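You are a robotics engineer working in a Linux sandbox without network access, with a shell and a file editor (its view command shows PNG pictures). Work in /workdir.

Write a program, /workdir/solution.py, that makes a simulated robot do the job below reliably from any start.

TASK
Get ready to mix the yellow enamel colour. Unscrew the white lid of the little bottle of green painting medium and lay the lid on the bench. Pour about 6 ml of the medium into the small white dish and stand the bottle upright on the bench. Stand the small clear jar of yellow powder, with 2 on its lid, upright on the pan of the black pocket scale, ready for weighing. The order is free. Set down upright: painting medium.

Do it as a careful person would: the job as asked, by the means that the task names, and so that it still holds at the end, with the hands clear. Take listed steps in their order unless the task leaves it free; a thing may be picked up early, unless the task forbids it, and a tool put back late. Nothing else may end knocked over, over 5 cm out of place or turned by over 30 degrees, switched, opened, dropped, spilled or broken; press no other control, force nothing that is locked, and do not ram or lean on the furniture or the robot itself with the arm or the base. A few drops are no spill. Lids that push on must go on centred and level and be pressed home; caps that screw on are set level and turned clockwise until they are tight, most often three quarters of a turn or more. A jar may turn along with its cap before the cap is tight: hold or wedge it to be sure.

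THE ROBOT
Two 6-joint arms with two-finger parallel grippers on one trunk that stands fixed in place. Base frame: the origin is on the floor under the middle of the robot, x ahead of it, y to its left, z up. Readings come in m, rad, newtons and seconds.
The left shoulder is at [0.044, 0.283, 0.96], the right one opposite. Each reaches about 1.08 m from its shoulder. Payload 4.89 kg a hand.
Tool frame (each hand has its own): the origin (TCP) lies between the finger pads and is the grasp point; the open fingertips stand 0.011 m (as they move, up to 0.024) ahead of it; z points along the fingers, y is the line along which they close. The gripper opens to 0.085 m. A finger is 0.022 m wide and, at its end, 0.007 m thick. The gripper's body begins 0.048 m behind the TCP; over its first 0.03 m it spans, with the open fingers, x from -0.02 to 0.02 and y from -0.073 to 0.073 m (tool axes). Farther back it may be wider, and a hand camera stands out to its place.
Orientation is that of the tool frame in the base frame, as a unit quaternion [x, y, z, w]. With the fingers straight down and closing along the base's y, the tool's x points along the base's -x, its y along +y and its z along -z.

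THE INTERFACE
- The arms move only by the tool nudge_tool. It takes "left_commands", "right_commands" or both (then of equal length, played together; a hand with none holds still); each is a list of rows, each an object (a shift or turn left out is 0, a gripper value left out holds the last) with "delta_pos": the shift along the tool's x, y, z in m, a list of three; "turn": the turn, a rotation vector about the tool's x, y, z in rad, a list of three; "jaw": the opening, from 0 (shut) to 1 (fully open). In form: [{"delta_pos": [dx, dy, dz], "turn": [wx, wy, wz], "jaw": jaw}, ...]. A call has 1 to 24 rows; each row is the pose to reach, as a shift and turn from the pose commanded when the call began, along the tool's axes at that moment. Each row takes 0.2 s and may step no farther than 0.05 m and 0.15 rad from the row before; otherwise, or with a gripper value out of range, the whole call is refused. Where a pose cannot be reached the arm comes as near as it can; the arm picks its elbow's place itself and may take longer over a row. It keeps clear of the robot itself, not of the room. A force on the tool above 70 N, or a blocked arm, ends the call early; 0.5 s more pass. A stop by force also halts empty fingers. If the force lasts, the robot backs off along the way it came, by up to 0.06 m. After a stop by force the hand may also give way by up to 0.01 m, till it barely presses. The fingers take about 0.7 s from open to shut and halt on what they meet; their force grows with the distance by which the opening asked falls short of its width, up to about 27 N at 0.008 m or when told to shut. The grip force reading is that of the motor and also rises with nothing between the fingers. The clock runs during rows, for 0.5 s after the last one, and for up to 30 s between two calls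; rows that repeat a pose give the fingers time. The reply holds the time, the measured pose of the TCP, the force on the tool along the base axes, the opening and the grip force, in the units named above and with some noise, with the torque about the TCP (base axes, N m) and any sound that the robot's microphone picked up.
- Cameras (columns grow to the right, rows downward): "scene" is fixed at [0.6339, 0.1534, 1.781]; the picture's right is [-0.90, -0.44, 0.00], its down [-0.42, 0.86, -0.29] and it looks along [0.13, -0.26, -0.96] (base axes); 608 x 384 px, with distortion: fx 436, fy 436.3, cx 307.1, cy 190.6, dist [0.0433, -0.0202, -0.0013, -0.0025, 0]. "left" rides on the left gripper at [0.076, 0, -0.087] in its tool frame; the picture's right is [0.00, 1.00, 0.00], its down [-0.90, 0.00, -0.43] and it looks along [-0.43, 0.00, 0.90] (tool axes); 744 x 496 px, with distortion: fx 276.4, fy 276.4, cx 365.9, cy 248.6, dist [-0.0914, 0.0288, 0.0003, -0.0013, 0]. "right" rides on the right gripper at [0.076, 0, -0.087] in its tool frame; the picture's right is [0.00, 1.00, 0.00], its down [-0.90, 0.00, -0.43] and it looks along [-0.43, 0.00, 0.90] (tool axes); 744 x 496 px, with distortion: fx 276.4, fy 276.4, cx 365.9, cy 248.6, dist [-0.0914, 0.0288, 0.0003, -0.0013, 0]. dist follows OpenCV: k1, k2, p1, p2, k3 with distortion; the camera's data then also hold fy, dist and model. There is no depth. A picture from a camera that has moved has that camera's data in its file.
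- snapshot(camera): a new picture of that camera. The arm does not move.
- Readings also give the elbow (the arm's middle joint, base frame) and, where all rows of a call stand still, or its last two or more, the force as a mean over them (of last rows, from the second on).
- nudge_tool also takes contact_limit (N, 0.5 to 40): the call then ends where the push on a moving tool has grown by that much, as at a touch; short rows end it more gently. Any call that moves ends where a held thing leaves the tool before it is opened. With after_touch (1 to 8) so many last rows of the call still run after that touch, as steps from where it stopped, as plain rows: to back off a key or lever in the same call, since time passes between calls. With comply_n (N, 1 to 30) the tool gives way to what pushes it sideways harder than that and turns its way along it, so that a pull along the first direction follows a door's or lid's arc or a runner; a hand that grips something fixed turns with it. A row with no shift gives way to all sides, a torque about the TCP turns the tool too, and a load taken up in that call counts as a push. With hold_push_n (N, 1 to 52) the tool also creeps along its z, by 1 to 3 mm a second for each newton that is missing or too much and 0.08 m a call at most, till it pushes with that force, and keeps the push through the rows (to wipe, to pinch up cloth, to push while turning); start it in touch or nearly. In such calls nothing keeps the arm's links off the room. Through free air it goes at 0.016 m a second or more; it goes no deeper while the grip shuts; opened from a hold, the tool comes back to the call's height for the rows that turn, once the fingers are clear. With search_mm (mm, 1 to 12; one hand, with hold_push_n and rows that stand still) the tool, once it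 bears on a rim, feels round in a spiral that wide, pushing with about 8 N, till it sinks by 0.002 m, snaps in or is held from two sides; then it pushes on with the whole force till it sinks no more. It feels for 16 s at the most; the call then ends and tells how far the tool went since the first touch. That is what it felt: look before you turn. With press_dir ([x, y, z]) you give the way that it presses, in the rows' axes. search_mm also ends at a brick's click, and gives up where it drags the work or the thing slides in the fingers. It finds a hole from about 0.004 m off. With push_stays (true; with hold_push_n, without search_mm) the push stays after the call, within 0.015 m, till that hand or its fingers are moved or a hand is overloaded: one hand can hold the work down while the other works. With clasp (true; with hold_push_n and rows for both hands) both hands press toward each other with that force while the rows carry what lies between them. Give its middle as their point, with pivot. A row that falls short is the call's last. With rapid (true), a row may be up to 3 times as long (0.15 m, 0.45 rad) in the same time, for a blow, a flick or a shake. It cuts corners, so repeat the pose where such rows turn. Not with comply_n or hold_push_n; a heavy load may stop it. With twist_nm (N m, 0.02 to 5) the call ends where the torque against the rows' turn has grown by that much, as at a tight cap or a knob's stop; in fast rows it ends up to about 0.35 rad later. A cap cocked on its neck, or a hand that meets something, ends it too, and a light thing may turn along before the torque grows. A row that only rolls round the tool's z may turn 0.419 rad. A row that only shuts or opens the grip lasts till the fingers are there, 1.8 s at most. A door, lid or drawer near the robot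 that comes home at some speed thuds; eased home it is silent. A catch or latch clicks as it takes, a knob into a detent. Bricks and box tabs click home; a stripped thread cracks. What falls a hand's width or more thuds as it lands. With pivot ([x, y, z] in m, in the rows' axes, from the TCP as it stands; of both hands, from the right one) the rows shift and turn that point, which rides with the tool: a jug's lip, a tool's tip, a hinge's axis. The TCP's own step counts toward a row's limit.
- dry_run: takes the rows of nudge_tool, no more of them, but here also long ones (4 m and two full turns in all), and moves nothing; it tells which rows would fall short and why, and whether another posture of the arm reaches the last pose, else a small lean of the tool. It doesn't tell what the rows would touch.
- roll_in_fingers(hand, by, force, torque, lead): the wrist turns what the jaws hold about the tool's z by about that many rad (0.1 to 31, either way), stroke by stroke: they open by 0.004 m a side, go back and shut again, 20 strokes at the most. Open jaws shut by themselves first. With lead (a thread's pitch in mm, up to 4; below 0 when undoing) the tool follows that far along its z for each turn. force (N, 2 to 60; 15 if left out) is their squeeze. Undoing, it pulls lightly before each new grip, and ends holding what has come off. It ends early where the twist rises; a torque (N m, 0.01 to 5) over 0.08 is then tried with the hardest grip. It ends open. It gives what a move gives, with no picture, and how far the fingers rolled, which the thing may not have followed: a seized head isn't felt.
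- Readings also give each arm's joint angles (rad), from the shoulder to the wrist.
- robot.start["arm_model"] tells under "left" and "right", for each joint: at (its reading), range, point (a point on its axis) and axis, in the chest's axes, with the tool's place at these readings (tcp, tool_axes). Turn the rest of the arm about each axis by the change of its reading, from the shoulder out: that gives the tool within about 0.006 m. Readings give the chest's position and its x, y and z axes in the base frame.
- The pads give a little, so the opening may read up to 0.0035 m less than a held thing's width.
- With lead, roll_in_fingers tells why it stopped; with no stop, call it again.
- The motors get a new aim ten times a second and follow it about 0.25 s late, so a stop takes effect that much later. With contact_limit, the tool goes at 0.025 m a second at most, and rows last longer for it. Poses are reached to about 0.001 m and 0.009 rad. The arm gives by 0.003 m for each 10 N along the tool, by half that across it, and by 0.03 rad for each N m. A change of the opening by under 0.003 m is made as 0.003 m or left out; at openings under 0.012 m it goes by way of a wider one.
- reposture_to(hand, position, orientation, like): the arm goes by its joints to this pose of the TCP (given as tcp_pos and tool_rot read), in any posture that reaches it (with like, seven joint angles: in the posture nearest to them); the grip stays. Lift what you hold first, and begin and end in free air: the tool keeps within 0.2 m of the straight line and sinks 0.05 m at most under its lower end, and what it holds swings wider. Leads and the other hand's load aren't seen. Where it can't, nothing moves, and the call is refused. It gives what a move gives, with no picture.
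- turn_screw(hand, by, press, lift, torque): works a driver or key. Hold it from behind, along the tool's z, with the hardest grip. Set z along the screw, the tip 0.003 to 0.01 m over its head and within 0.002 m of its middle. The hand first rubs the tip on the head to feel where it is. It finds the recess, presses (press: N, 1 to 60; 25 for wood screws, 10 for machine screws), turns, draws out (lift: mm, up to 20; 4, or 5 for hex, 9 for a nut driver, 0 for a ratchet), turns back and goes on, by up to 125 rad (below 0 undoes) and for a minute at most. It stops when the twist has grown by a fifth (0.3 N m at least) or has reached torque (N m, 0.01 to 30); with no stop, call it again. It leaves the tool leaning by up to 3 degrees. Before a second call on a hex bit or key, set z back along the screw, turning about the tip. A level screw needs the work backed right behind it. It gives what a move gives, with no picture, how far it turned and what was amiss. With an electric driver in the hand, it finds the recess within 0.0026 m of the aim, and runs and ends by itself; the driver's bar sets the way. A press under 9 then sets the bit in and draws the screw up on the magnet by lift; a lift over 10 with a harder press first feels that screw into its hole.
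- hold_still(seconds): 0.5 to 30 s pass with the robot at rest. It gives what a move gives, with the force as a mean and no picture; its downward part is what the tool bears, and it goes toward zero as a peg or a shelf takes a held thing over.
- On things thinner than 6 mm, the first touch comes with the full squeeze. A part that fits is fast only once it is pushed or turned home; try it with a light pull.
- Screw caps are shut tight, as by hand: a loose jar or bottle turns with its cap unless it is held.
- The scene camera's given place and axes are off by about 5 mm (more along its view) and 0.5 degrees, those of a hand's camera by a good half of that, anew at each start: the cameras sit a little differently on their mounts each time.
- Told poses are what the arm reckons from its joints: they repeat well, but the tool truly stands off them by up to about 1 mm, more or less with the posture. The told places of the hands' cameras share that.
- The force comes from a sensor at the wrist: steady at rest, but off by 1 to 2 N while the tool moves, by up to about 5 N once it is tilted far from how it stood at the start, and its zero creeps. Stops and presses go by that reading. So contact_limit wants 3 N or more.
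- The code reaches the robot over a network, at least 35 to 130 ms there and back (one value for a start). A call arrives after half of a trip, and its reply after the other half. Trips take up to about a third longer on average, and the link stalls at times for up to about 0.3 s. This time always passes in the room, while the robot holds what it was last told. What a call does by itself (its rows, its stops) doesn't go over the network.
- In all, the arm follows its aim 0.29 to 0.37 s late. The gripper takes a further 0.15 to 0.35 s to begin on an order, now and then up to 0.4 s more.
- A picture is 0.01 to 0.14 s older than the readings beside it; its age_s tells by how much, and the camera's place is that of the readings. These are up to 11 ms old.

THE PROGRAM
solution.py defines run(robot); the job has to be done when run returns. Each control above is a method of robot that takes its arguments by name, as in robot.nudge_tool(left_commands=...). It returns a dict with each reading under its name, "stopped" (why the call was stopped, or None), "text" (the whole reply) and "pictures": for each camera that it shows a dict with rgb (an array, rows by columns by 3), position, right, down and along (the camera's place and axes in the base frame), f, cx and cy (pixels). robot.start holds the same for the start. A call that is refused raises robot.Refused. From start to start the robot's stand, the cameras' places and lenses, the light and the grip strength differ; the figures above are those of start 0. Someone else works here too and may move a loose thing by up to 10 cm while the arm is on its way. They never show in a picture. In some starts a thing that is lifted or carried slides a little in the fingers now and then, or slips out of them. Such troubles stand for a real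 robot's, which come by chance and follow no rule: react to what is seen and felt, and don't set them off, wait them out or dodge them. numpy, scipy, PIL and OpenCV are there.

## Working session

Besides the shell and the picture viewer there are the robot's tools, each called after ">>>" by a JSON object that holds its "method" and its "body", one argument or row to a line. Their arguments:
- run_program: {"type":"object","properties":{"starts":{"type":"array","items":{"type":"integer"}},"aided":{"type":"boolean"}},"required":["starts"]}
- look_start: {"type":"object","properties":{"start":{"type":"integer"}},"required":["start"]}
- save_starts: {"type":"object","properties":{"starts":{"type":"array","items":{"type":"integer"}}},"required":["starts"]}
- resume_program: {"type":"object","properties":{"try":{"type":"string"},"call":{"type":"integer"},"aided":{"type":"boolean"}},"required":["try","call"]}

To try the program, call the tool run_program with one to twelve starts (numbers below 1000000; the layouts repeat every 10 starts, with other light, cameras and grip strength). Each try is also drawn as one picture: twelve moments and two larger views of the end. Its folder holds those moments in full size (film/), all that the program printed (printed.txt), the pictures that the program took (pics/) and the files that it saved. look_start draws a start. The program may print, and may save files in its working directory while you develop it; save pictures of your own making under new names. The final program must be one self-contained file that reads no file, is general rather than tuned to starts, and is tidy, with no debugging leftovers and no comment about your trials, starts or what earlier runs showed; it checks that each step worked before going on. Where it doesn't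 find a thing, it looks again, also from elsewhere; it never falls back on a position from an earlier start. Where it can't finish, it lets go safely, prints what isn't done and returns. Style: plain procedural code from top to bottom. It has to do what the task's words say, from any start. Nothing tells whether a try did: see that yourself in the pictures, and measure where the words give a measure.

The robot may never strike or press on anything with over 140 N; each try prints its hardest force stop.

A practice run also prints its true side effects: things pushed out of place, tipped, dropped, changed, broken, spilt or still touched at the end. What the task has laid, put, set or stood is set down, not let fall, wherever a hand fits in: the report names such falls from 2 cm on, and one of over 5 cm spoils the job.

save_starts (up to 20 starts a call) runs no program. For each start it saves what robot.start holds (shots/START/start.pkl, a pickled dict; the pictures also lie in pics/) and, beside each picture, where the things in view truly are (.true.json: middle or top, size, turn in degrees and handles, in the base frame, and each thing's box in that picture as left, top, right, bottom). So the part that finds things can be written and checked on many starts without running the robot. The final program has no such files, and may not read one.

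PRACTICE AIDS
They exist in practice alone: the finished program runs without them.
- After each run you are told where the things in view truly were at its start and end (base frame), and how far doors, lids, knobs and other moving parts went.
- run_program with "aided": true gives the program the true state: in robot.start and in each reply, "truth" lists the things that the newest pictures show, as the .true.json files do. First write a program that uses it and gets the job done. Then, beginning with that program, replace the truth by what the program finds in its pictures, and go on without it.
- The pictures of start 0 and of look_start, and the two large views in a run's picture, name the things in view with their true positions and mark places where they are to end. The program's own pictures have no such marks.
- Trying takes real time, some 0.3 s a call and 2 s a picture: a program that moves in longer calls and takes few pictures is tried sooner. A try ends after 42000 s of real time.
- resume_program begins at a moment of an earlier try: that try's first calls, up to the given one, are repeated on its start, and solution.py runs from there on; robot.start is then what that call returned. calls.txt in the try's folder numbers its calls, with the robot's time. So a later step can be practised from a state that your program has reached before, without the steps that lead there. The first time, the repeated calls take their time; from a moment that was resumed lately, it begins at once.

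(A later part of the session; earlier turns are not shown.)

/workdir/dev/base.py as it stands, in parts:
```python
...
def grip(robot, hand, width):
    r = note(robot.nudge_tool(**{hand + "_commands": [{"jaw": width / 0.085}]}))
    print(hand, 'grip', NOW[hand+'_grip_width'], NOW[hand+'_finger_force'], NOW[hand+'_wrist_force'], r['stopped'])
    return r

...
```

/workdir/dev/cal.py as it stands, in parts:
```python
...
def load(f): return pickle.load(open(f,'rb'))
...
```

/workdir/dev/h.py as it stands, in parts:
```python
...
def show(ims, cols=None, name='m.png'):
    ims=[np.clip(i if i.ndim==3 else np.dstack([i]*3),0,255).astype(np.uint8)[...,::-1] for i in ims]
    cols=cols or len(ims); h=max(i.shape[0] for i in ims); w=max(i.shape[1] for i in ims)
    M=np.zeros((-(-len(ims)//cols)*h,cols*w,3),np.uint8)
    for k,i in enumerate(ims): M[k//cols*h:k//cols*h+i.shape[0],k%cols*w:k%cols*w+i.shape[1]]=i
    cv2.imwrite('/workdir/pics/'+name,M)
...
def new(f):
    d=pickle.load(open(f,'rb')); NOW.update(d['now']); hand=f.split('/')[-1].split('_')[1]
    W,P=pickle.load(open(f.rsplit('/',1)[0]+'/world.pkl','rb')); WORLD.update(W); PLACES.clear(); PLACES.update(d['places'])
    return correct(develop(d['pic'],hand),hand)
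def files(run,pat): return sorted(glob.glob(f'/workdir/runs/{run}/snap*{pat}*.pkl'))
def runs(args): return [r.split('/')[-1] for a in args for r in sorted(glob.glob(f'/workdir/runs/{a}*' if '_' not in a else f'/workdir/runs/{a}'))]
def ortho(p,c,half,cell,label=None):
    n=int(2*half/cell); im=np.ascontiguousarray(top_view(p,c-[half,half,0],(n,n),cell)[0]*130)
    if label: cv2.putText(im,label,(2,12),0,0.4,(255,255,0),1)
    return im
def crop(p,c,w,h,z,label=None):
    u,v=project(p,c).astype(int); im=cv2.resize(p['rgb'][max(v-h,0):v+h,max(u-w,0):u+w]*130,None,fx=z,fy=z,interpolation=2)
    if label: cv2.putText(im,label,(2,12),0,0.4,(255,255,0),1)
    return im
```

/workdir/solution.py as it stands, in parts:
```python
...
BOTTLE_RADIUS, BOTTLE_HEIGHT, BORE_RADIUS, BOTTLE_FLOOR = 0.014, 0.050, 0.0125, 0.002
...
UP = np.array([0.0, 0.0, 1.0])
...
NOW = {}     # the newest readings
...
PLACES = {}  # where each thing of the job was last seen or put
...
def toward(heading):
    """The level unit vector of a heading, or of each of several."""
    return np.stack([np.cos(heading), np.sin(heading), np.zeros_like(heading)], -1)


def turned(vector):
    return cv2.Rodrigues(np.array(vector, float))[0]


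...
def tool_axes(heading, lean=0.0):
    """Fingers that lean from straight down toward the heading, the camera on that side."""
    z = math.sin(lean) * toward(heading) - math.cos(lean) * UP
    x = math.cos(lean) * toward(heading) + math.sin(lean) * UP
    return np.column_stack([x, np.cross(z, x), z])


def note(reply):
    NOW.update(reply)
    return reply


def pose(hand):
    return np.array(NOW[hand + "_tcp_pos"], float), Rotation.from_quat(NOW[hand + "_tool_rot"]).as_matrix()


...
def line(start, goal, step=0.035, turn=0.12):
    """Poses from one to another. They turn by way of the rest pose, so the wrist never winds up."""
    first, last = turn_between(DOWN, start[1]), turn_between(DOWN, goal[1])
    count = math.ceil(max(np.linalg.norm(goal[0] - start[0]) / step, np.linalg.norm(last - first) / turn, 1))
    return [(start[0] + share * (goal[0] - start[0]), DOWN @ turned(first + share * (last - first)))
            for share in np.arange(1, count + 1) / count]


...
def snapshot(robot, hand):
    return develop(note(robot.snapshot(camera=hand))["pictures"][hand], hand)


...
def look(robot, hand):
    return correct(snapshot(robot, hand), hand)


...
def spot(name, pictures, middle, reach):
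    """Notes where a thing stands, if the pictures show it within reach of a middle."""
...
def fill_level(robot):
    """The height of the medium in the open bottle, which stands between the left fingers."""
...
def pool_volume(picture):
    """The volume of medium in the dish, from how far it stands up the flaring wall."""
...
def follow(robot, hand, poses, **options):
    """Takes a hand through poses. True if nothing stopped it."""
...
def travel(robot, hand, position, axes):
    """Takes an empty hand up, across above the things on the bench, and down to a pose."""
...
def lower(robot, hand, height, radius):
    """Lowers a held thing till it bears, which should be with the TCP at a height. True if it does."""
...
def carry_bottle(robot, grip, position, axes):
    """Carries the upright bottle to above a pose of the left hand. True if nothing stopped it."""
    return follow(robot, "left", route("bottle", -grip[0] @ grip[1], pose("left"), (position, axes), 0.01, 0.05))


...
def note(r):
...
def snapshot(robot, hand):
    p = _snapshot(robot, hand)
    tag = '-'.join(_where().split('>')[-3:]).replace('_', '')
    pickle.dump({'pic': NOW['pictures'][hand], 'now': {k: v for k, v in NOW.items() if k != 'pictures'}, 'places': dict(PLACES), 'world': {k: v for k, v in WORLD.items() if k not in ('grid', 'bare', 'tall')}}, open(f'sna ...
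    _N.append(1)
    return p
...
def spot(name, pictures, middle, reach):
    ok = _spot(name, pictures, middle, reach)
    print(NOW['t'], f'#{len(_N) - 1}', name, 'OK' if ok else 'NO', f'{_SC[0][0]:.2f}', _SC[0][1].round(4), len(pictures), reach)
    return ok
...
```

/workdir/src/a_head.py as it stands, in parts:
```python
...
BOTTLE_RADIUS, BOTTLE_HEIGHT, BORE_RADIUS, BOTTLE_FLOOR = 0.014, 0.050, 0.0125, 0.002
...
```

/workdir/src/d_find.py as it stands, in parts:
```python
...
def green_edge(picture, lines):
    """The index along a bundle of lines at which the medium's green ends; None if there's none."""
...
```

View /workdir/pics/m.png

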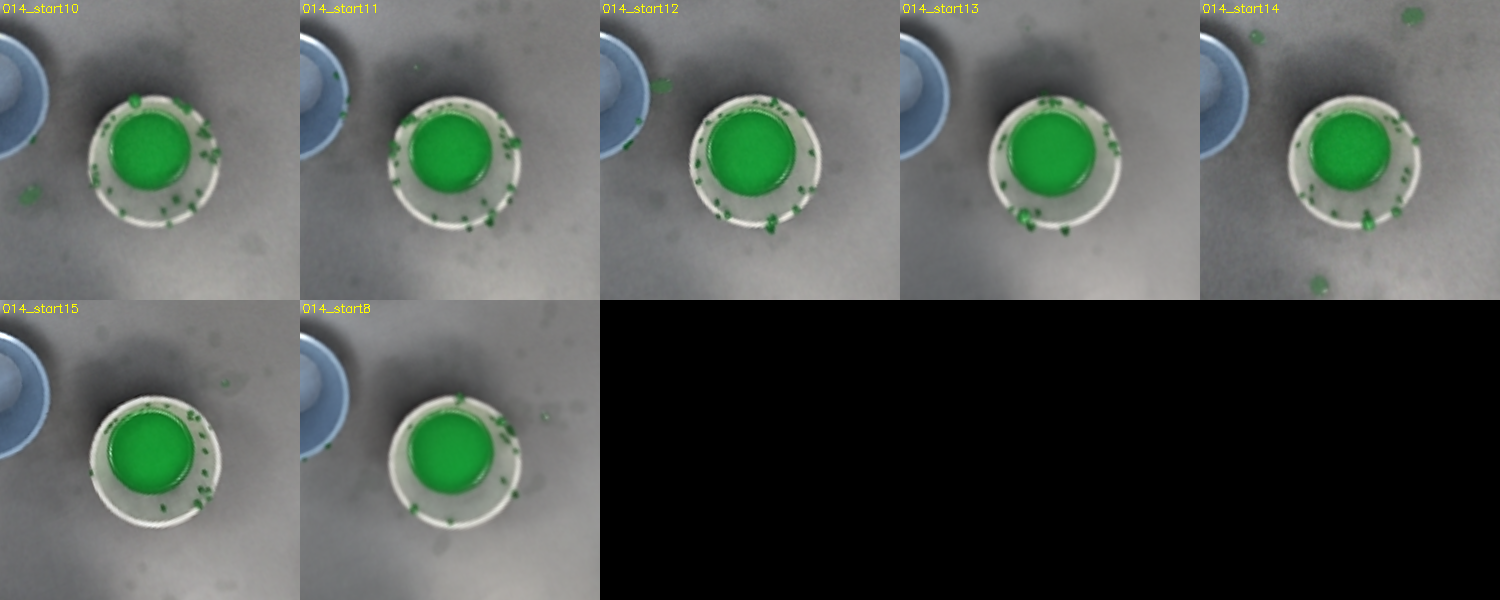

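```bash
cd /workdir; sed -n 98,108p runs/014_start14/calls.txt; cat > dev/mkexp.py <<'EOF'
#!/usr/bin/env python3
# mkexp.py run expfile "assignments"
import sys, glob, base64, zlib, pickle
W,P=pickle.load(open(f'/workdir/runs/{sys.argv[1]}/world.pkl','rb'))
s=''.join(open(f).read() for f in sorted(glob.glob('/workdir/src/[a-z]_*.py')))
s+=f"\nimport base64, zlib\n_W,_P=pickle.loads(zlib.decompress(base64.b64decode({base64.b64encode(zlib.compress(pickle.dumps((W,P))))!r})))\nWORLD.update(_W); PLACES.update(_P)\n"
m=pickle.load(open(sorted(glob.glob(f'/workdir/runs/{sys.argv[1]}/snap*'))[0],'rb'))['now']['arm_model']
s+=f"NOW['arm_model']={m!r}\n"+open(sys.argv[2]).read()+'\n'+(sys.argv[3] if len(sys.argv)>3 else '')+'\n'
open('/workdir/solution.py','w').write(s)
EOF
chmod +x dev/mkexp.py; cat > dev/x1.py <<'EOF'
FILM = 0; GAP = 0.003; HOLD = 7; RAPID = False; BACK = 5; SPIN = 0
def _run(robot):
    note(robot.start)
    D = PLACES['dish'] = np.array([t['centre'] for t in NOW['truth'] if t['name'] == 'white mixing dish'][0]) - 0.01 * UP
    full = fill_level(robot)
    standing, upright = pose('left'); grip = (standing - PLACES['bottle'], upright)
    heading = math.atan2(upright[1, 2], upright[0, 2]); h = toward(heading)
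    lip = BOTTLE_HEIGHT * UP + BOTTLE_RADIUS * h
    yaw = turned(math.radians(SPIN) * UP)
    def at(deg):
        th = math.radians(deg); s = np.interp(deg, *S) / 1000
        Q = turned(np.cross(UP, h) * th)
        along = min(0.05, (0.0255 + s) / max(math.sin(th), 1e-3))
        z = max(0.02 + along * math.cos(th) + GAP, 0.05 * math.cos(th) + GAP, np.interp(deg, [0, 30], [0.075, 0]))
        return D + s * h + UP * z + Q @ (yaw @ grip[0] - lip), Q @ yaw @ upright
    if FILM: travel(robot, 'right', D + [-0.055, -0.045, 0.06], tool_axes(math.radians(50), math.radians(62)))
    carry_bottle(robot, grip, *at(0))
    follow(robot, 'left', line(pose('left'), at(0), 0.01) + [at(a) for a in np.linspace(0, A0, 16)[1:]])
    follow(robot, 'left', [at(a) for a in ROWS] + [at(ROWS[-1])] * (0 if FILM else HOLD), **({'rapid': True} if RAPID else {}))
    for k in range(FILM): snapshot(robot, 'right'); print(NOW['t'], end=' ')
    follow(robot, 'left', [at(a) for a in np.r_[np.linspace(ROWS[-1], A0, BACK + 1)[1:], np.linspace(A0, 0, 12)[1:]]])
    carry_bottle(robot, grip, standing, upright); lower(robot, 'left', standing[2], BOTTLE_RADIUS)
    level = fill_level(robot)
    travel(robot, 'right', D + [0.0, -0.035, 0.06], tool_axes(math.radians(90), math.radians(25)))
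    note(robot.hold_still(seconds=0.5)); p = look(robot, 'right'); spot('dish', [p], D, 0.012)
    print(f'level {full*1000:.1f} -> {level*1000:.1f} poured {(full-level)*490.9:.2f} pool {pool_volume(p):.2f}')
EOF
dev/mkexp.py 014_start14 dev/x1.py "S=([0,90],[-10,-10]); A0=33; ROWS=[40,47,54]; FILM=15"
```

```text
98 206.5 s snapshot
99 208.2 s nudge_tool
100 208.2 s snapshot
101 212.0 s nudge_tool
102 217.9 s nudge_tool
103 218.8 s nudge_tool
104 222.8 s nudge_tool
105 227.3 s nudge_tool
106 231.2 s nudge_tool
107 236.4 s nudge_tool
108 238.1 s nudge_tool
```

```bash
cd /workdir; dev/mkexp.py 014_start14 dev/x1.py "S=([0,90],[-10,-10]); A0=33; ROWS=[48,63]; RAPID=True; FILM=15"
```

```text
(no output)
```

>>> {"method": "resume_program", "body": {
  "try": "014_start14",
  "call": 101,
  "aided": true
}}

```text
start 14: the program ran to its end; ended at 255 s after 31 calls; force stops 0; side effects: medium is still touched; picture: runs/015_start14/film.png
truly, at the start (base frame, m): painting medium bottle middle [0.65, 0.03, 0.825], turned -90.0 degrees; white mixing dish middle [0.75, -0.11, 0.81], turned -90.0 degrees; work bench top [0.83, 0.2, 0.8], turned -90.0 degrees; yellow powder jar middle [0.731, 0.167, 0.809], turned -90.0 degrees; scale pan top [0.635, -0.33, 0.819], turned -90.0 degrees; sky blue paint pot lid middle [0.615, -0.172, 0.827], turned -90.0 degrees; scale tare key middle [0.701, -0.298, 0.815], slid to -0.0 (shut 0.0, open 0.002); pocket scale middle [0.655, -0.33, 0.809], turned -90.0 degrees; sky blue paint pot middle [0.615, -0.172, 0.815], turned -90.0 degrees; scale power key middle [0.701, -0.362, 0.815], slid to -0.0 (shut 0.0, open 0.002); leaf green paint pot lid middle [0.615, -0.116, 0.827], turned -90.0 degrees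; blue mixing dish middle [0.725, -0.175, 0.81], turned -90.0 degrees; leaf green paint pot middle [0.615, -0.116, 0.815], turned -90.0 degrees; timer start key middle [0.658, -0.446, 0.819], slid to -0.0 (shut 0.0, open 0.002); red paint pot lid middle [0.615, -0.06, 0.827], turned -90.0 degrees; red paint pot middle [0.615, -0.06, 0.815], turned -90.0 degrees
truly, at the end (base frame, m): painting medium bottle middle [0.651, 0.03, 0.825], turned -89.0 degrees; white mixing dish middle [0.75, -0.11, 0.81], turned -90.0 degrees; work bench top [0.83, 0.2, 0.8], turned -90.0 degrees; blue mixing dish middle [0.725, -0.175, 0.81], turned -90.0 degrees; jar lid middle [0.727, 0.013, 0.815], turned -94.0 degrees; pink powder jar middle [0.727, 0.013, 0.809], turned -94.0 degrees; jar lid middle [0.737, 0.082, 0.815], turned -82.0 degrees; jar lid middle [0.745, 0.046, 0.815], turned -95.0 degrees; maroon powder jar middle [0.745, 0.046, 0.809], turned -95.0 degrees; powder spoon middle [0.6, 0.101, 0.803], turned -86.0 degrees; painting medium bottle lid middle [0.661, -0.135, 0.805], turned -163.0 degrees; red paint pot lid middle [0.615, -0.06, 0.827], turned -90.0 degrees; red paint pot middle [0.615, -0.06, 0.815], turned -90.0 degrees; mixing spatula middle [0.568, 0.097, 0.804], turned -92.0 degrees; rinse water tub middle [0.87, -0.145, 0.844], turned -90.0 degrees; jar lid middle [0.774, 0.083, 0.815], turned -83.0 degrees
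truly, parts that move: scale tare key slides from 0 (shut) to 2 (open) mm: -0 at the start, -0 to -0 on the way, -0 at the end; scale power key slides from 0 (shut) to 2 (open) mm: -0 at the start, -0 to -0 on the way, -0 at the end; timer start key slides from 0 (shut) to 2 (open) mm: -0 at the start, -0 to -0 on the way, -0 at the end; timer dial turns from 0 (shut) to 300 (open) degrees: 0 at the start, 0 to 0 on the way, 0 at the end
230.6 230.6 230.6 230.6 230.6 230.6 230.6 230.6 230.6 230.6 230.6 230.6 230.6 230.6 230.6 255.4 #17 dish OK 0.76 [ 0.751 -0.111  0.8  ] 1 0.012
level 40.7 -> 28.3 poured 6.09 pool 5.28
END 255.4 ..................................................................................................................................................................................................................................................................................................................................................................................................................................................................................................................................................................................................................................................................................................................................................................................................................................................................................................................................................................................................................................................................................................................................................................................................................................................................................................................................................................................................................................................................................................................................................................................................................................................................................................................................................................................................................................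..............................................................................................................................................................................................................................................
```

```bash
cd /workdir/dev; cat > v3.py <<'EOF'
from h import *
ims=[]
for r in runs(sys.argv[1:]):
    for f in files(r,'right')[:15]:
        p=new(f); ims.append(crop(p,PLACES['dish']+[0,0.01,0.022],60,50,2.5,str(NOW['taken'])[:20]))
show(ims,5)
EOF
python3 v3.py 015; grep snapshot ../runs/015_start14/calls.txt | tail -17 | tr '\n' ' '; tail -c 300 ../runs/015_start14/printed.txt >/dev/null
```

```text
108 230.6 s snapshot 109 230.8 s snapshot 110 230.9 s snapshot 111 231.0 s snapshot 112 231.1 s snapshot 113 231.2 s snapshot 114 231.3 s snapshot 115 231.5 s snapshot 116 231.6 s snapshot 117 231.7 s snapshot 118 231.8 s snapshot 119 231.9 s snapshot 120 232.0 s snapshot 121 232.1 s snapshot 122 232.2 s snapshot 129 251.0 s snapshot 132 255.4 s snapshot 
```

View /workdir/pics/m.png

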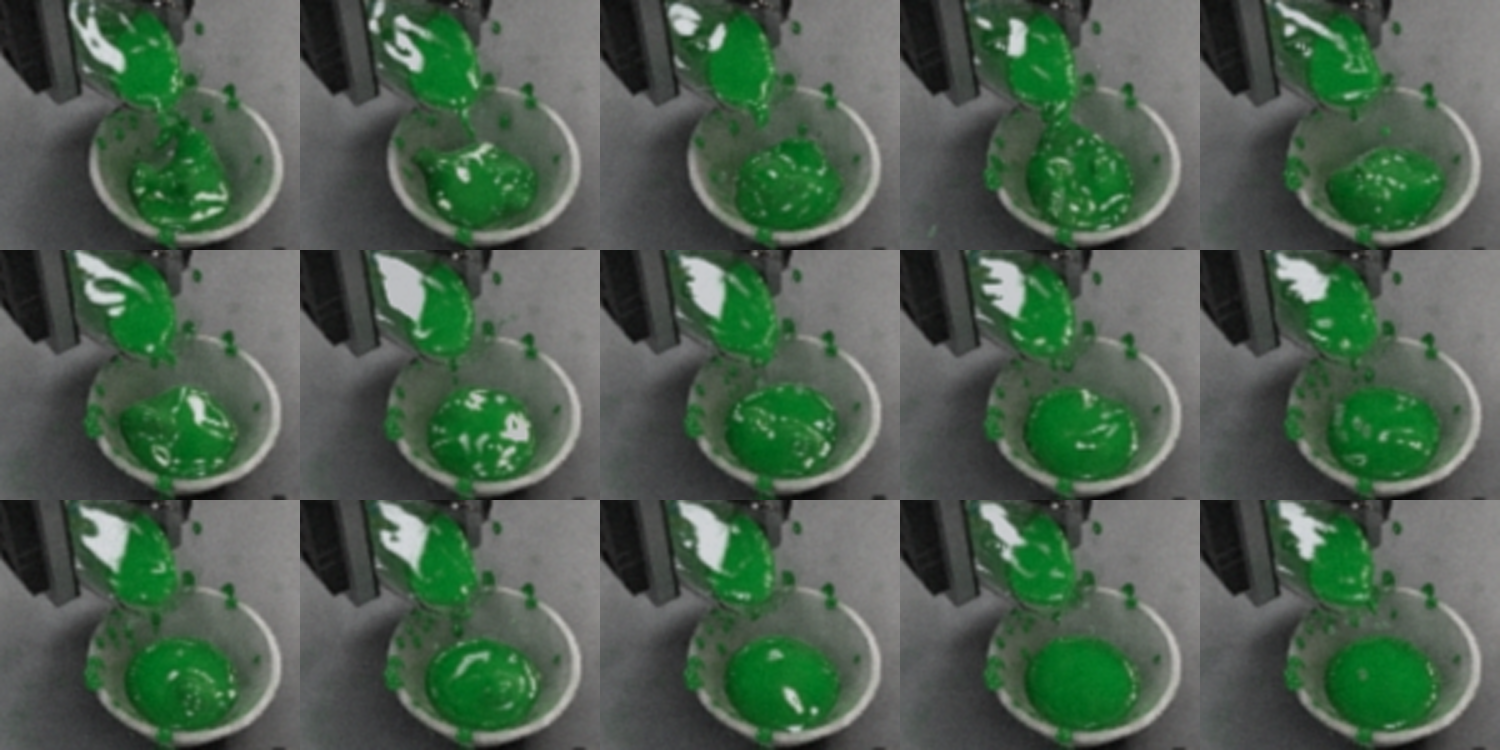

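```bash
cd /workdir; sed -i "s/open('\/workdir\/solution.py','w').write(s)/open('\/workdir\/solution.py','w').write(s.replace(\"'.' * 2000\",\"''\"))/" dev/mkexp.py; dev/mkexp.py 014_start14 dev/x1.py "S=([0,90],[-18,-18]); GAP=0.002; A0=35; ROWS=[49,63]; RAPID=True"
```

```text
(no output)
```

>>> {"method": "resume_program", "body": {
  "try": "014_start14",
  "call": 101,
  "aided": true
}}

```text
start 14: the program ran to its end; ended at 249 s after 14 calls; force stops 0; side effects: spilled 4 ml or g; medium is still touched; something was spilt; picture: runs/016_start14/film.png
truly, at the start (base frame, m): painting medium bottle middle [0.65, 0.03, 0.825], turned -90.0 degrees; white mixing dish middle [0.75, -0.11, 0.81], turned -90.0 degrees; work bench top [0.83, 0.2, 0.8], turned -90.0 degrees; yellow powder jar middle [0.731, 0.167, 0.809], turned -90.0 degrees; scale pan top [0.635, -0.33, 0.819], turned -90.0 degrees; sky blue paint pot lid middle [0.615, -0.172, 0.827], turned -90.0 degrees; scale tare key middle [0.701, -0.298, 0.815], slid to -0.0 (shut 0.0, open 0.002); pocket scale middle [0.655, -0.33, 0.809], turned -90.0 degrees; sky blue paint pot middle [0.615, -0.172, 0.815], turned -90.0 degrees; scale power key middle [0.701, -0.362, 0.815], slid to -0.0 (shut 0.0, open 0.002); leaf green paint pot lid middle [0.615, -0.116, 0.827], turned -90.0 degrees; blue mixing dish middle [0.725, -0.175, 0.81], turned -90.0 degrees; leaf green paint pot middle [0.615, -0.116, 0.815], turned -90.0 degrees; timer start key middle [0.658, -0.446, 0.819], slid to -0.0 (shut 0.0, open 0.002); red paint pot lid middle [0.615, -0.06, 0.827], turned -90.0 degrees; red paint pot middle [0.615, -0.06, 0.815], turned -90.0 degrees
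truly, at the end (base frame, m): painting medium bottle middle [0.65, 0.029, 0.825], turned -90.0 degrees; white mixing dish middle [0.75, -0.109, 0.81], turned -88.0 degrees; work bench top [0.83, 0.2, 0.8], turned -90.0 degrees; yellow powder jar middle [0.638, -0.332, 0.828], turned -89.0 degrees; scale pan top [0.635, -0.33, 0.819], turned -90.0 degrees; blue mixing dish middle [0.725, -0.175, 0.81], turned -90.0 degrees; jar lid middle [0.727, 0.013, 0.815], turned -94.0 degrees; pink powder jar middle [0.727, 0.013, 0.809], turned -94.0 degrees; jar lid middle [0.745, 0.046, 0.815], turned -95.0 degrees; jar lid middle [0.737, 0.082, 0.815], turned -82.0 degrees; maroon powder jar middle [0.745, 0.046, 0.809], turned -95.0 degrees; powder spoon middle [0.6, 0.101, 0.803], turned -86.0 degrees; painting medium bottle lid middle [0.661, -0.135, 0.805], turned -163.0 degrees; red paint pot lid middle [0.615, -0.06, 0.827], turned -90.0 degrees; red paint pot middle [0.615, -0.06, 0.815], turned -90.0 degrees; mixing spatula middle [0.568, 0.097, 0.804], turned -92.0 degrees
truly, parts that move: scale tare key slides from 0 (shut) to 2 (open) mm: -0 at the start, -0 to -0 on the way, -0 at the end; scale power key slides from 0 (shut) to 2 (open) mm: -0 at the start, -0 to -0 on the way, -0 at the end; timer start key slides from 0 (shut) to 2 (open) mm: -0 at the start, -0 to -0 on the way, -0 at the end
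  TRUTH 223.7 _run | white mixing dish [ 0.753 -0.093  0.819] tilt 62 yaw -79.0 [] 
  TRUTH 230.0 _run | white mixing dish [ 0.75  -0.109  0.81 ] tilt 0 yaw -88.0 [] 
248.9 #2 dish OK 0.85 [ 0.7515 -0.11    0.8   ] 1 0.012
level 40.6 -> 31.2 poured 4.61 pool 0.00
END 248.9
```

```bash
cd /workdir; dev/mkexp.py 014_start14 dev/x1.py "S=([0,90],[-18,-18]); GAP=0.002; A0=35; ROWS=list(np.linspace(37,63,17))"
```

```text
(no output)
```

>>> {"method": "resume_program", "body": {
  "try": "014_start14",
  "call": 101,
  "aided": true
}}

```text
start 14: the program ran to its end; ended at 252 s after 14 calls; force stops 0; side effects: medium is still touched; picture: runs/017_start14/film.png
truly, at the start (base frame, m): painting medium bottle middle [0.65, 0.03, 0.825], turned -90.0 degrees; white mixing dish middle [0.75, -0.11, 0.81], turned -90.0 degrees; work bench top [0.83, 0.2, 0.8], turned -90.0 degrees; yellow powder jar middle [0.731, 0.167, 0.809], turned -90.0 degrees; scale pan top [0.635, -0.33, 0.819], turned -90.0 degrees; sky blue paint pot lid middle [0.615, -0.172, 0.827], turned -90.0 degrees; scale tare key middle [0.701, -0.298, 0.815], slid to -0.0 (shut 0.0, open 0.002); pocket scale middle [0.655, -0.33, 0.809], turned -90.0 degrees; sky blue paint pot middle [0.615, -0.172, 0.815], turned -90.0 degrees; scale power key middle [0.701, -0.362, 0.815], slid to -0.0 (shut 0.0, open 0.002); leaf green paint pot lid middle [0.615, -0.116, 0.827], turned -90.0 degrees; blue mixing dish middle [0.725, -0.175, 0.81], turned -90.0 degrees; leaf green paint pot middle [0.615, -0.116, 0.815], turned -90.0 degrees; timer start key middle [0.658, -0.446, 0.819], slid to -0.0 (shut 0.0, open 0.002); red paint pot lid middle [0.615, -0.06, 0.827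], turned -90.0 degrees; red paint pot middle [0.615, -0.06, 0.815], turned -90.0 degrees
truly, at the end (base frame, m): painting medium bottle middle [0.651, 0.029, 0.825], turned -90.0 degrees; white mixing dish middle [0.75, -0.11, 0.81], turned -90.0 degrees; work bench top [0.83, 0.2, 0.8], turned -90.0 degrees; yellow powder jar middle [0.638, -0.332, 0.828], turned -89.0 degrees; scale pan top [0.635, -0.33, 0.819], turned -90.0 degrees; blue mixing dish middle [0.725, -0.175, 0.81], turned -90.0 degrees; jar lid middle [0.727, 0.013, 0.815], turned -94.0 degrees; pink powder jar middle [0.727, 0.013, 0.809], turned -94.0 degrees; jar lid middle [0.745, 0.046, 0.815], turned -95.0 degrees; jar lid middle [0.737, 0.082, 0.815], turned -82.0 degrees; maroon powder jar middle [0.745, 0.046, 0.809], turned -95.0 degrees; painting medium bottle lid middle [0.661, -0.135, 0.805], turned -163.0 degrees; powder spoon middle [0.6, 0.101, 0.803], turned -86.0 degrees; red paint pot lid middle [0.615, -0.06, 0.827], turned -90.0 degrees; red paint pot middle [0.615, -0.06, 0.815], turned -90.0 degrees; mixing spatula middle [0.568, 0.097, 0.804], turned -92.0 degrees
truly, parts that move: scale tare key slides from 0 (shut) to 2 (open) mm: -0 at the start, -0 to -0 on the way, -0 at the end; scale power key slides from 0 (shut) to 2 (open) mm: -0 at the start, -0 to -0 on the way, -0 at the end; timer start key slides from 0 (shut) to 2 (open) mm: -0 at the start, -0 to -0 on the way, -0 at the end
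252.0 #2 dish OK 0.69 [ 0.752  -0.1115  0.8   ] 1 0.012
level 40.6 -> 29.8 poured 5.30 pool 4.79
END 252.0
```

```bash
cd /workdir; dev/mkexp.py 014_start14 dev/x1.py "S=([0,90],[-13,-13]); GAP=0.002; A0=38; ROWS=[63]; RAPID=True"
```

```text
(no output)
```

>>> {"method": "resume_program", "body": {
  "try": "014_start14",
  "call": 101,
  "aided": true
}}

```text
start 14: the program ran to its end; ended at 250 s after 15 calls; force stops 0; side effects: medium is still touched; picture: runs/018_start14/film.png
truly, at the start (base frame, m): painting medium bottle middle [0.65, 0.03, 0.825], turned -90.0 degrees; white mixing dish middle [0.75, -0.11, 0.81], turned -90.0 degrees; work bench top [0.83, 0.2, 0.8], turned -90.0 degrees; yellow powder jar middle [0.731, 0.167, 0.809], turned -90.0 degrees; scale pan top [0.635, -0.33, 0.819], turned -90.0 degrees; sky blue paint pot lid middle [0.615, -0.172, 0.827], turned -90.0 degrees; scale tare key middle [0.701, -0.298, 0.815], slid to -0.0 (shut 0.0, open 0.002); pocket scale middle [0.655, -0.33, 0.809], turned -90.0 degrees; sky blue paint pot middle [0.615, -0.172, 0.815], turned -90.0 degrees; scale power key middle [0.701, -0.362, 0.815], slid to -0.0 (shut 0.0, open 0.002); leaf green paint pot lid middle [0.615, -0.116, 0.827], turned -90.0 degrees; blue mixing dish middle [0.725, -0.175, 0.81], turned -90.0 degrees; leaf green paint pot middle [0.615, -0.116, 0.815], turned -90.0 degrees; timer start key middle [0.658, -0.446, 0.819], slid to -0.0 (shut 0.0, open 0.002); red paint pot lid middle [0.615, -0.06, 0.827], turned -90.0 degrees; red paint pot middle [0.615, -0.06, 0.815], turned -90.0 degrees
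truly, at the end (base frame, m): painting medium bottle middle [0.651, 0.029, 0.825], turned -90.0 degrees; white mixing dish middle [0.75, -0.111, 0.81], turned -90.0 degrees; work bench top [0.83, 0.2, 0.8], turned -90.0 degrees; yellow powder jar middle [0.638, -0.332, 0.828], turned -89.0 degrees; scale pan top [0.635, -0.33, 0.819], turned -90.0 degrees; blue mixing dish middle [0.725, -0.175, 0.81], turned -90.0 degrees; jar lid middle [0.727, 0.013, 0.815], turned -94.0 degrees; pink powder jar middle [0.727, 0.013, 0.809], turned -94.0 degrees; jar lid middle [0.745, 0.046, 0.815], turned -95.0 degrees; jar lid middle [0.737, 0.082, 0.815], turned -82.0 degrees; maroon powder jar middle [0.745, 0.046, 0.809], turned -95.0 degrees; painting medium bottle lid middle [0.661, -0.135, 0.805], turned -163.0 degrees; powder spoon middle [0.6, 0.101, 0.803], turned -86.0 degrees; red paint pot lid middle [0.615, -0.06, 0.827], turned -90.0 degrees; red paint pot middle [0.615, -0.06, 0.815], turned -90.0 degrees; mixing spatula middle [0.568, 0.097, 0.804], turned -92.0 degrees
truly, parts that move: scale tare key slides from 0 (shut) to 2 (open) mm: -0 at the start, -0 to -0 on the way, -0 at the end; scale power key slides from 0 (shut) to 2 (open) mm: -0 at the start, -0 to -0 on the way, -0 at the end; timer start key slides from 0 (shut) to 2 (open) mm: -0 at the start, -0 to -0 on the way, -0 at the end
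249.8 #2 dish OK 0.78 [ 0.751  -0.1115  0.8   ] 1 0.012
level 40.6 -> 29.7 poured 5.35 pool 5.28
END 249.8
```

```bash
cd /workdir/dev; cat > v4.py <<'EOF'
from h import *
ims=[]
for r in runs(sys.argv[1:]):
    p=new(files(r,'right')[-1]); im=ortho(p,PLACES['dish']+0.0*UP,0.09,0.0005)
    g=im.mean(2,keepdims=True); im=np.ascontiguousarray(g+cv2.GaussianBlur(im-g,(0,0),1.5)*3); cv2.putText(im,r,(2,12),0,0.4,(255,255,0),1); ims.append(im)
show(ims,4)
EOF
python3 v4.py 015 016 017 018
```

```text
(no output)
```

View /workdir/pics/m.png

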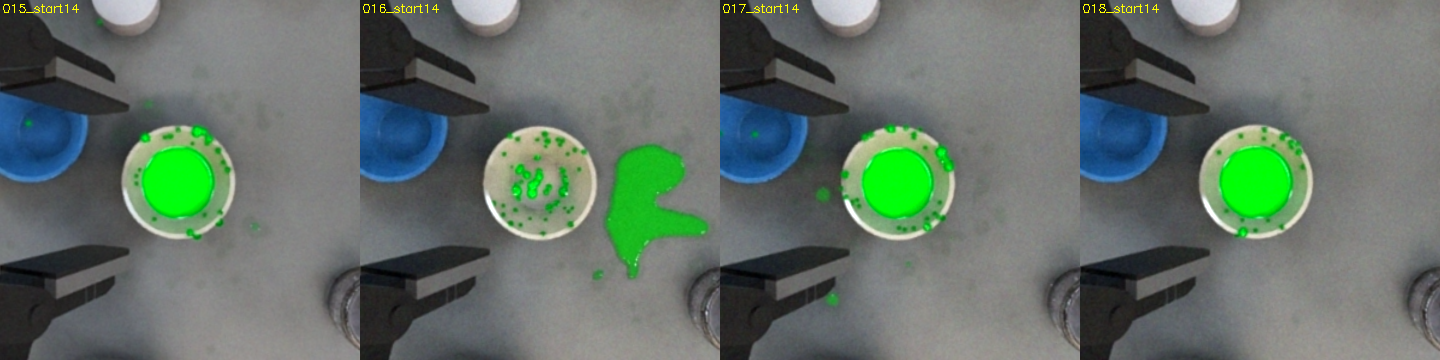

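```bash
cd /workdir/dev; cat > lv.py <<'EOF'
from h import *
def lev(pic,foot):
    pic=dict(pic,clear=True); d=foot-pic['place']
    far=foot+BORE_RADIUS*toward(math.atan2(d[1],d[0])+np.linspace(-0.5,0.5,15)); hs=np.arange(0,0.05,0.0001)
    return hs[green_edge(pic,far[:,None]+hs[:,None]*UP)]*1000
for r in runs(sys.argv[1:]):
    fs=files(r,'filllevel')
    if len(fs)<2: continue
    p=new(fs[0]); q,A=pose('left'); held=(PLACES['bottle']-q)@A; a=lev(p,q+A@held)
    p=new(fs[1]); q,A=pose('left'); b=lev(p,q+A@held)
    p=new(files(r,'right')[-1]); spot('dish',[p],PLACES['dish'],0.012); v=pool_volume(p)
    print(r,f'{a:.1f} {b:.1f} poured {(a-b)*.4909:.2f} pool {v:.2f} loss {(a-b)*.4909-v:.2f}')
EOF
python3 lv.py 013 014 015 017 018
python3 - <<'EOF'
s=open('x1.py').read()
s=s.replace("s = np.interp(deg, *S) / 1000","s = np.interp(deg, *S) / 1000 - 0.05 * max(math.sin(math.radians(A0)) - math.sin(th), 0)")
s=s.replace("along = min(0.05, (0.0255 + s) / max(math.sin(th), 1e-3))","along = min(0.05, max(0.0255 + s, 0) / max(math.sin(th), 1e-3))")
s=s.replace("np.interp(deg, [0, 30], [0.075, 0])","0.05 * math.cos(th) + np.interp(deg, [0, 35], [0.012, 0])")
s=s.replace("np.linspace(0, A0, 16)[1:]","np.linspace(0, A0, 9)[1:]")
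s=s.replace("    level = fill_level(robot)\n","    PLACES['bottle'] = pose('left')[0] - pose('left')[1] @ (grip[0] @ upright)\n    level = fill_level(robot)\n")
s=s.replace("+ [at(ROWS[-1])] * (0 if FILM else HOLD),","+ [at(ROWS[-1])] * HOLD + [at(a) for a in np.linspace(ROWS[-1], A0, BACK + 1)[1:]],")
s=s.replace("np.r_[np.linspace(ROWS[-1], A0, BACK + 1)[1:], np.linspace(A0, 0, 12)[1:]]","np.linspace(A0, 0, 9)[1:]")
open('x1.py','w').write(s)
EOF
cd ..; dev/mkexp.py 014_start14 dev/x1.py "S=([0,90],[-13,-13]); GAP=0.006; A0=38.5; ROWS=[64]; RAPID=True; HOLD=4; BACK=3"
```

```text
013_start5 40.3 31.6 poured 4.27 pool 4.95 loss -0.68
013_start6 39.4 30.2 poured 4.52 pool 5.12 loss -0.60
013_start7 40.8 27.9 poured 6.33 pool 5.28 loss 1.05
014_start10 40.6 32.4 poured 4.03 pool 4.17 loss -0.14
014_start11 39.9 31.0 poured 4.37 pool 4.95 loss -0.58
014_start12 38.7 27.9 poured 5.30 pool 6.66 loss -1.36
014_start13 40.7 15.3 poured 12.47 pool 6.48 loss 5.98
014_start14 40.8 32.2 poured 4.22 pool 4.02 loss 0.20
014_start15 39.6 29.4 poured 5.01 pool 5.96 loss -0.95
014_start8 39.7 13.5 poured 12.86 pool 5.45 loss 7.42
015_start14 40.7 30.9 poured 4.81 pool 5.28 loss -0.47
017_start14 40.6 31.7 poured 4.37 pool 4.79 loss -0.42
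018_start14 40.6 31.7 poured 4.37 pool 5.28 loss -0.91
```

>>> {"method": "resume_program", "body": {
  "try": "014_start14",
  "call": 101,
  "aided": true
}}

```text
start 14: the program ran to its end; ended at 246 s after 14 calls; force stops 0; side effects: medium is still touched; picture: runs/019_start14/film.png
truly, at the start (base frame, m): painting medium bottle middle [0.65, 0.03, 0.825], turned -90.0 degrees; white mixing dish middle [0.75, -0.11, 0.81], turned -90.0 degrees; work bench top [0.83, 0.2, 0.8], turned -90.0 degrees; yellow powder jar middle [0.731, 0.167, 0.809], turned -90.0 degrees; scale pan top [0.635, -0.33, 0.819], turned -90.0 degrees; sky blue paint pot lid middle [0.615, -0.172, 0.827], turned -90.0 degrees; scale tare key middle [0.701, -0.298, 0.815], slid to -0.0 (shut 0.0, open 0.002); pocket scale middle [0.655, -0.33, 0.809], turned -90.0 degrees; sky blue paint pot middle [0.615, -0.172, 0.815], turned -90.0 degrees; scale power key middle [0.701, -0.362, 0.815], slid to -0.0 (shut 0.0, open 0.002); leaf green paint pot lid middle [0.615, -0.116, 0.827], turned -90.0 degrees; blue mixing dish middle [0.725, -0.175, 0.81], turned -90.0 degrees; leaf green paint pot middle [0.615, -0.116, 0.815], turned -90.0 degrees; timer start key middle [0.658, -0.446, 0.819], slid to -0.0 (shut 0.0, open 0.002); red paint pot lid middle [0.615, -0.06, 0.827], turned -90.0 degrees; red paint pot middle [0.615, -0.06, 0.815], turned -90.0 degrees
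truly, at the end (base frame, m): painting medium bottle middle [0.651, 0.03, 0.825], turned -90.0 degrees; white mixing dish middle [0.75, -0.11, 0.81], turned -90.0 degrees; work bench top [0.83, 0.2, 0.8], turned -90.0 degrees; yellow powder jar middle [0.638, -0.332, 0.828], turned -89.0 degrees; scale pan top [0.635, -0.33, 0.819], turned -90.0 degrees; blue mixing dish middle [0.725, -0.175, 0.81], turned -90.0 degrees; jar lid middle [0.727, 0.013, 0.815], turned -94.0 degrees; pink powder jar middle [0.727, 0.013, 0.809], turned -94.0 degrees; jar lid middle [0.737, 0.082, 0.815], turned -82.0 degrees; jar lid middle [0.745, 0.046, 0.815], turned -95.0 degrees; maroon powder jar middle [0.745, 0.046, 0.809], turned -95.0 degrees; powder spoon middle [0.6, 0.101, 0.803], turned -86.0 degrees; painting medium bottle lid middle [0.661, -0.135, 0.805], turned -163.0 degrees; red paint pot lid middle [0.615, -0.06, 0.827], turned -90.0 degrees; red paint pot middle [0.615, -0.06, 0.815], turned -90.0 degrees; mixing spatula middle [0.568, 0.097, 0.804], turned -92.0 degrees
truly, parts that move: scale tare key slides from 0 (shut) to 2 (open) mm: -0 at the start, -0 to -0 on the way, -0 at the end; scale power key slides from 0 (shut) to 2 (open) mm: -0 at the start, -0 to -0 on the way, -0 at the end; timer start key slides from 0 (shut) to 2 (open) mm: -0 at the start, -0 to -0 on the way, -0 at the end
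245.8 #2 dish OK 0.78 [ 0.751  -0.1115  0.8   ] 1 0.012
level 40.6 -> 32.7 poured 3.88 pool 4.17
END 245.8
```

```bash
cd /workdir; dev/mkexp.py 014_start14 dev/x1.py "S=([0,90],[-17,-17]); GAP=0.006; A0=38.5; ROWS=[64]; RAPID=True; HOLD=4; BACK=3"
```

```text
(no output)
```

>>> {"method": "resume_program", "body": {
  "try": "014_start14",
  "call": 101,
  "aided": true
}}

```text
start 14: the program ran to its end; ended at 246 s after 14 calls; force stops 0; side effects: medium is still touched; picture: runs/020_start14/film.png
truly, at the start (base frame, m): painting medium bottle middle [0.65, 0.03, 0.825], turned -90.0 degrees; white mixing dish middle [0.75, -0.11, 0.81], turned -90.0 degrees; work bench top [0.83, 0.2, 0.8], turned -90.0 degrees; yellow powder jar middle [0.731, 0.167, 0.809], turned -90.0 degrees; scale pan top [0.635, -0.33, 0.819], turned -90.0 degrees; sky blue paint pot lid middle [0.615, -0.172, 0.827], turned -90.0 degrees; scale tare key middle [0.701, -0.298, 0.815], slid to -0.0 (shut 0.0, open 0.002); pocket scale middle [0.655, -0.33, 0.809], turned -90.0 degrees; sky blue paint pot middle [0.615, -0.172, 0.815], turned -90.0 degrees; scale power key middle [0.701, -0.362, 0.815], slid to -0.0 (shut 0.0, open 0.002); leaf green paint pot lid middle [0.615, -0.116, 0.827], turned -90.0 degrees; blue mixing dish middle [0.725, -0.175, 0.81], turned -90.0 degrees; leaf green paint pot middle [0.615, -0.116, 0.815], turned -90.0 degrees; timer start key middle [0.658, -0.446, 0.819], slid to -0.0 (shut 0.0, open 0.002); red paint pot lid middle [0.615, -0.06, 0.827], turned -90.0 degrees; red paint pot middle [0.615, -0.06, 0.815], turned -90.0 degrees
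truly, at the end (base frame, m): painting medium bottle middle [0.651, 0.029, 0.825], turned -90.0 degrees; white mixing dish middle [0.75, -0.11, 0.81], turned -90.0 degrees; work bench top [0.83, 0.2, 0.8], turned -90.0 degrees; yellow powder jar middle [0.638, -0.332, 0.828], turned -89.0 degrees; scale pan top [0.635, -0.33, 0.819], turned -90.0 degrees; blue mixing dish middle [0.725, -0.175, 0.81], turned -90.0 degrees; jar lid middle [0.727, 0.013, 0.815], turned -94.0 degrees; pink powder jar middle [0.727, 0.013, 0.809], turned -94.0 degrees; jar lid middle [0.745, 0.046, 0.815], turned -95.0 degrees; jar lid middle [0.737, 0.082, 0.815], turned -82.0 degrees; maroon powder jar middle [0.745, 0.046, 0.809], turned -95.0 degrees; powder spoon middle [0.6, 0.101, 0.803], turned -86.0 degrees; painting medium bottle lid middle [0.661, -0.135, 0.805], turned -163.0 degrees; red paint pot lid middle [0.615, -0.06, 0.827], turned -90.0 degrees; red paint pot middle [0.615, -0.06, 0.815], turned -90.0 degrees; mixing spatula middle [0.568, 0.097, 0.804], turned -92.0 degrees
truly, parts that move: scale tare key slides from 0 (shut) to 2 (open) mm: -0 at the start, -0 to -0 on the way, -0 at the end; scale power key slides from 0 (shut) to 2 (open) mm: -0 at the start, -0 to -0 on the way, -0 at the end; timer start key slides from 0 (shut) to 2 (open) mm: -0 at the start, -0 to -0 on the way, -0 at the end
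245.6 #2 dish OK 0.81 [ 0.751 -0.111  0.8  ] 1 0.012
level 40.6 -> 32.2 poured 4.12 pool 4.79
END 245.6
```

```bash
cd /workdir; dev/mkexp.py 014_start14 dev/x1.py "S=([0,90],[-8,-8]); GAP=0.006; A0=38.5; ROWS=[64]; RAPID=True; HOLD=4; BACK=3"
```

```text
(no output)
```

>>> {"method": "resume_program", "body": {
  "try": "014_start14",
  "call": 101,
  "aided": true
}}

```text
start 14: the program ran to its end; ended at 247 s after 14 calls; force stops 0; side effects: medium is still touched; picture: runs/021_start14/film.png
truly, at the start (base frame, m): painting medium bottle middle [0.65, 0.03, 0.825], turned -90.0 degrees; white mixing dish middle [0.75, -0.11, 0.81], turned -90.0 degrees; work bench top [0.83, 0.2, 0.8], turned -90.0 degrees; yellow powder jar middle [0.731, 0.167, 0.809], turned -90.0 degrees; scale pan top [0.635, -0.33, 0.819], turned -90.0 degrees; sky blue paint pot lid middle [0.615, -0.172, 0.827], turned -90.0 degrees; scale tare key middle [0.701, -0.298, 0.815], slid to -0.0 (shut 0.0, open 0.002); pocket scale middle [0.655, -0.33, 0.809], turned -90.0 degrees; sky blue paint pot middle [0.615, -0.172, 0.815], turned -90.0 degrees; scale power key middle [0.701, -0.362, 0.815], slid to -0.0 (shut 0.0, open 0.002); leaf green paint pot lid middle [0.615, -0.116, 0.827], turned -90.0 degrees; blue mixing dish middle [0.725, -0.175, 0.81], turned -90.0 degrees; leaf green paint pot middle [0.615, -0.116, 0.815], turned -90.0 degrees; timer start key middle [0.658, -0.446, 0.819], slid to -0.0 (shut 0.0, open 0.002); red paint pot lid middle [0.615, -0.06, 0.827], turned -90.0 degrees; red paint pot middle [0.615, -0.06, 0.815], turned -90.0 degrees
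truly, at the end (base frame, m): painting medium bottle middle [0.65, 0.029, 0.825], turned -89.0 degrees; white mixing dish middle [0.75, -0.11, 0.81], turned -90.0 degrees; work bench top [0.83, 0.2, 0.8], turned -90.0 degrees; yellow powder jar middle [0.638, -0.332, 0.828], turned -89.0 degrees; scale pan top [0.635, -0.33, 0.819], turned -90.0 degrees; blue mixing dish middle [0.725, -0.175, 0.81], turned -90.0 degrees; jar lid middle [0.728, 0.013, 0.815], turned -94.0 degrees; pink powder jar middle [0.728, 0.013, 0.809], turned -94.0 degrees; jar lid middle [0.745, 0.046, 0.815], turned -95.0 degrees; jar lid middle [0.737, 0.082, 0.815], turned -82.0 degrees; maroon powder jar middle [0.745, 0.046, 0.809], turned -95.0 degrees; powder spoon middle [0.6, 0.101, 0.803], turned -86.0 degrees; painting medium bottle lid middle [0.661, -0.135, 0.805], turned -163.0 degrees; red paint pot lid middle [0.615, -0.06, 0.827], turned -90.0 degrees; red paint pot middle [0.615, -0.06, 0.815], turned -90.0 degrees; mixing spatula middle [0.568, 0.097, 0.804], turned -92.0 degrees
truly, parts that move: scale tare key slides from 0 (shut) to 2 (open) mm: -0 at the start, -0 to -0 on the way, -0 at the end; scale power key slides from 0 (shut) to 2 (open) mm: -0 at the start, -0 to -0 on the way, -0 at the end; timer start key slides from 0 (shut) to 2 (open) mm: -0 at the start, -0 to -0 on the way, -0 at the end
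246.8 #2 dish OK 0.77 [ 0.751 -0.111  0.8  ] 1 0.012
level 40.6 -> 33.4 poured 3.53 pool 4.32
END 246.8
```

```bash
cd /workdir/dev; python3 v4.py 019 020 021
```

```text
(no output)
```

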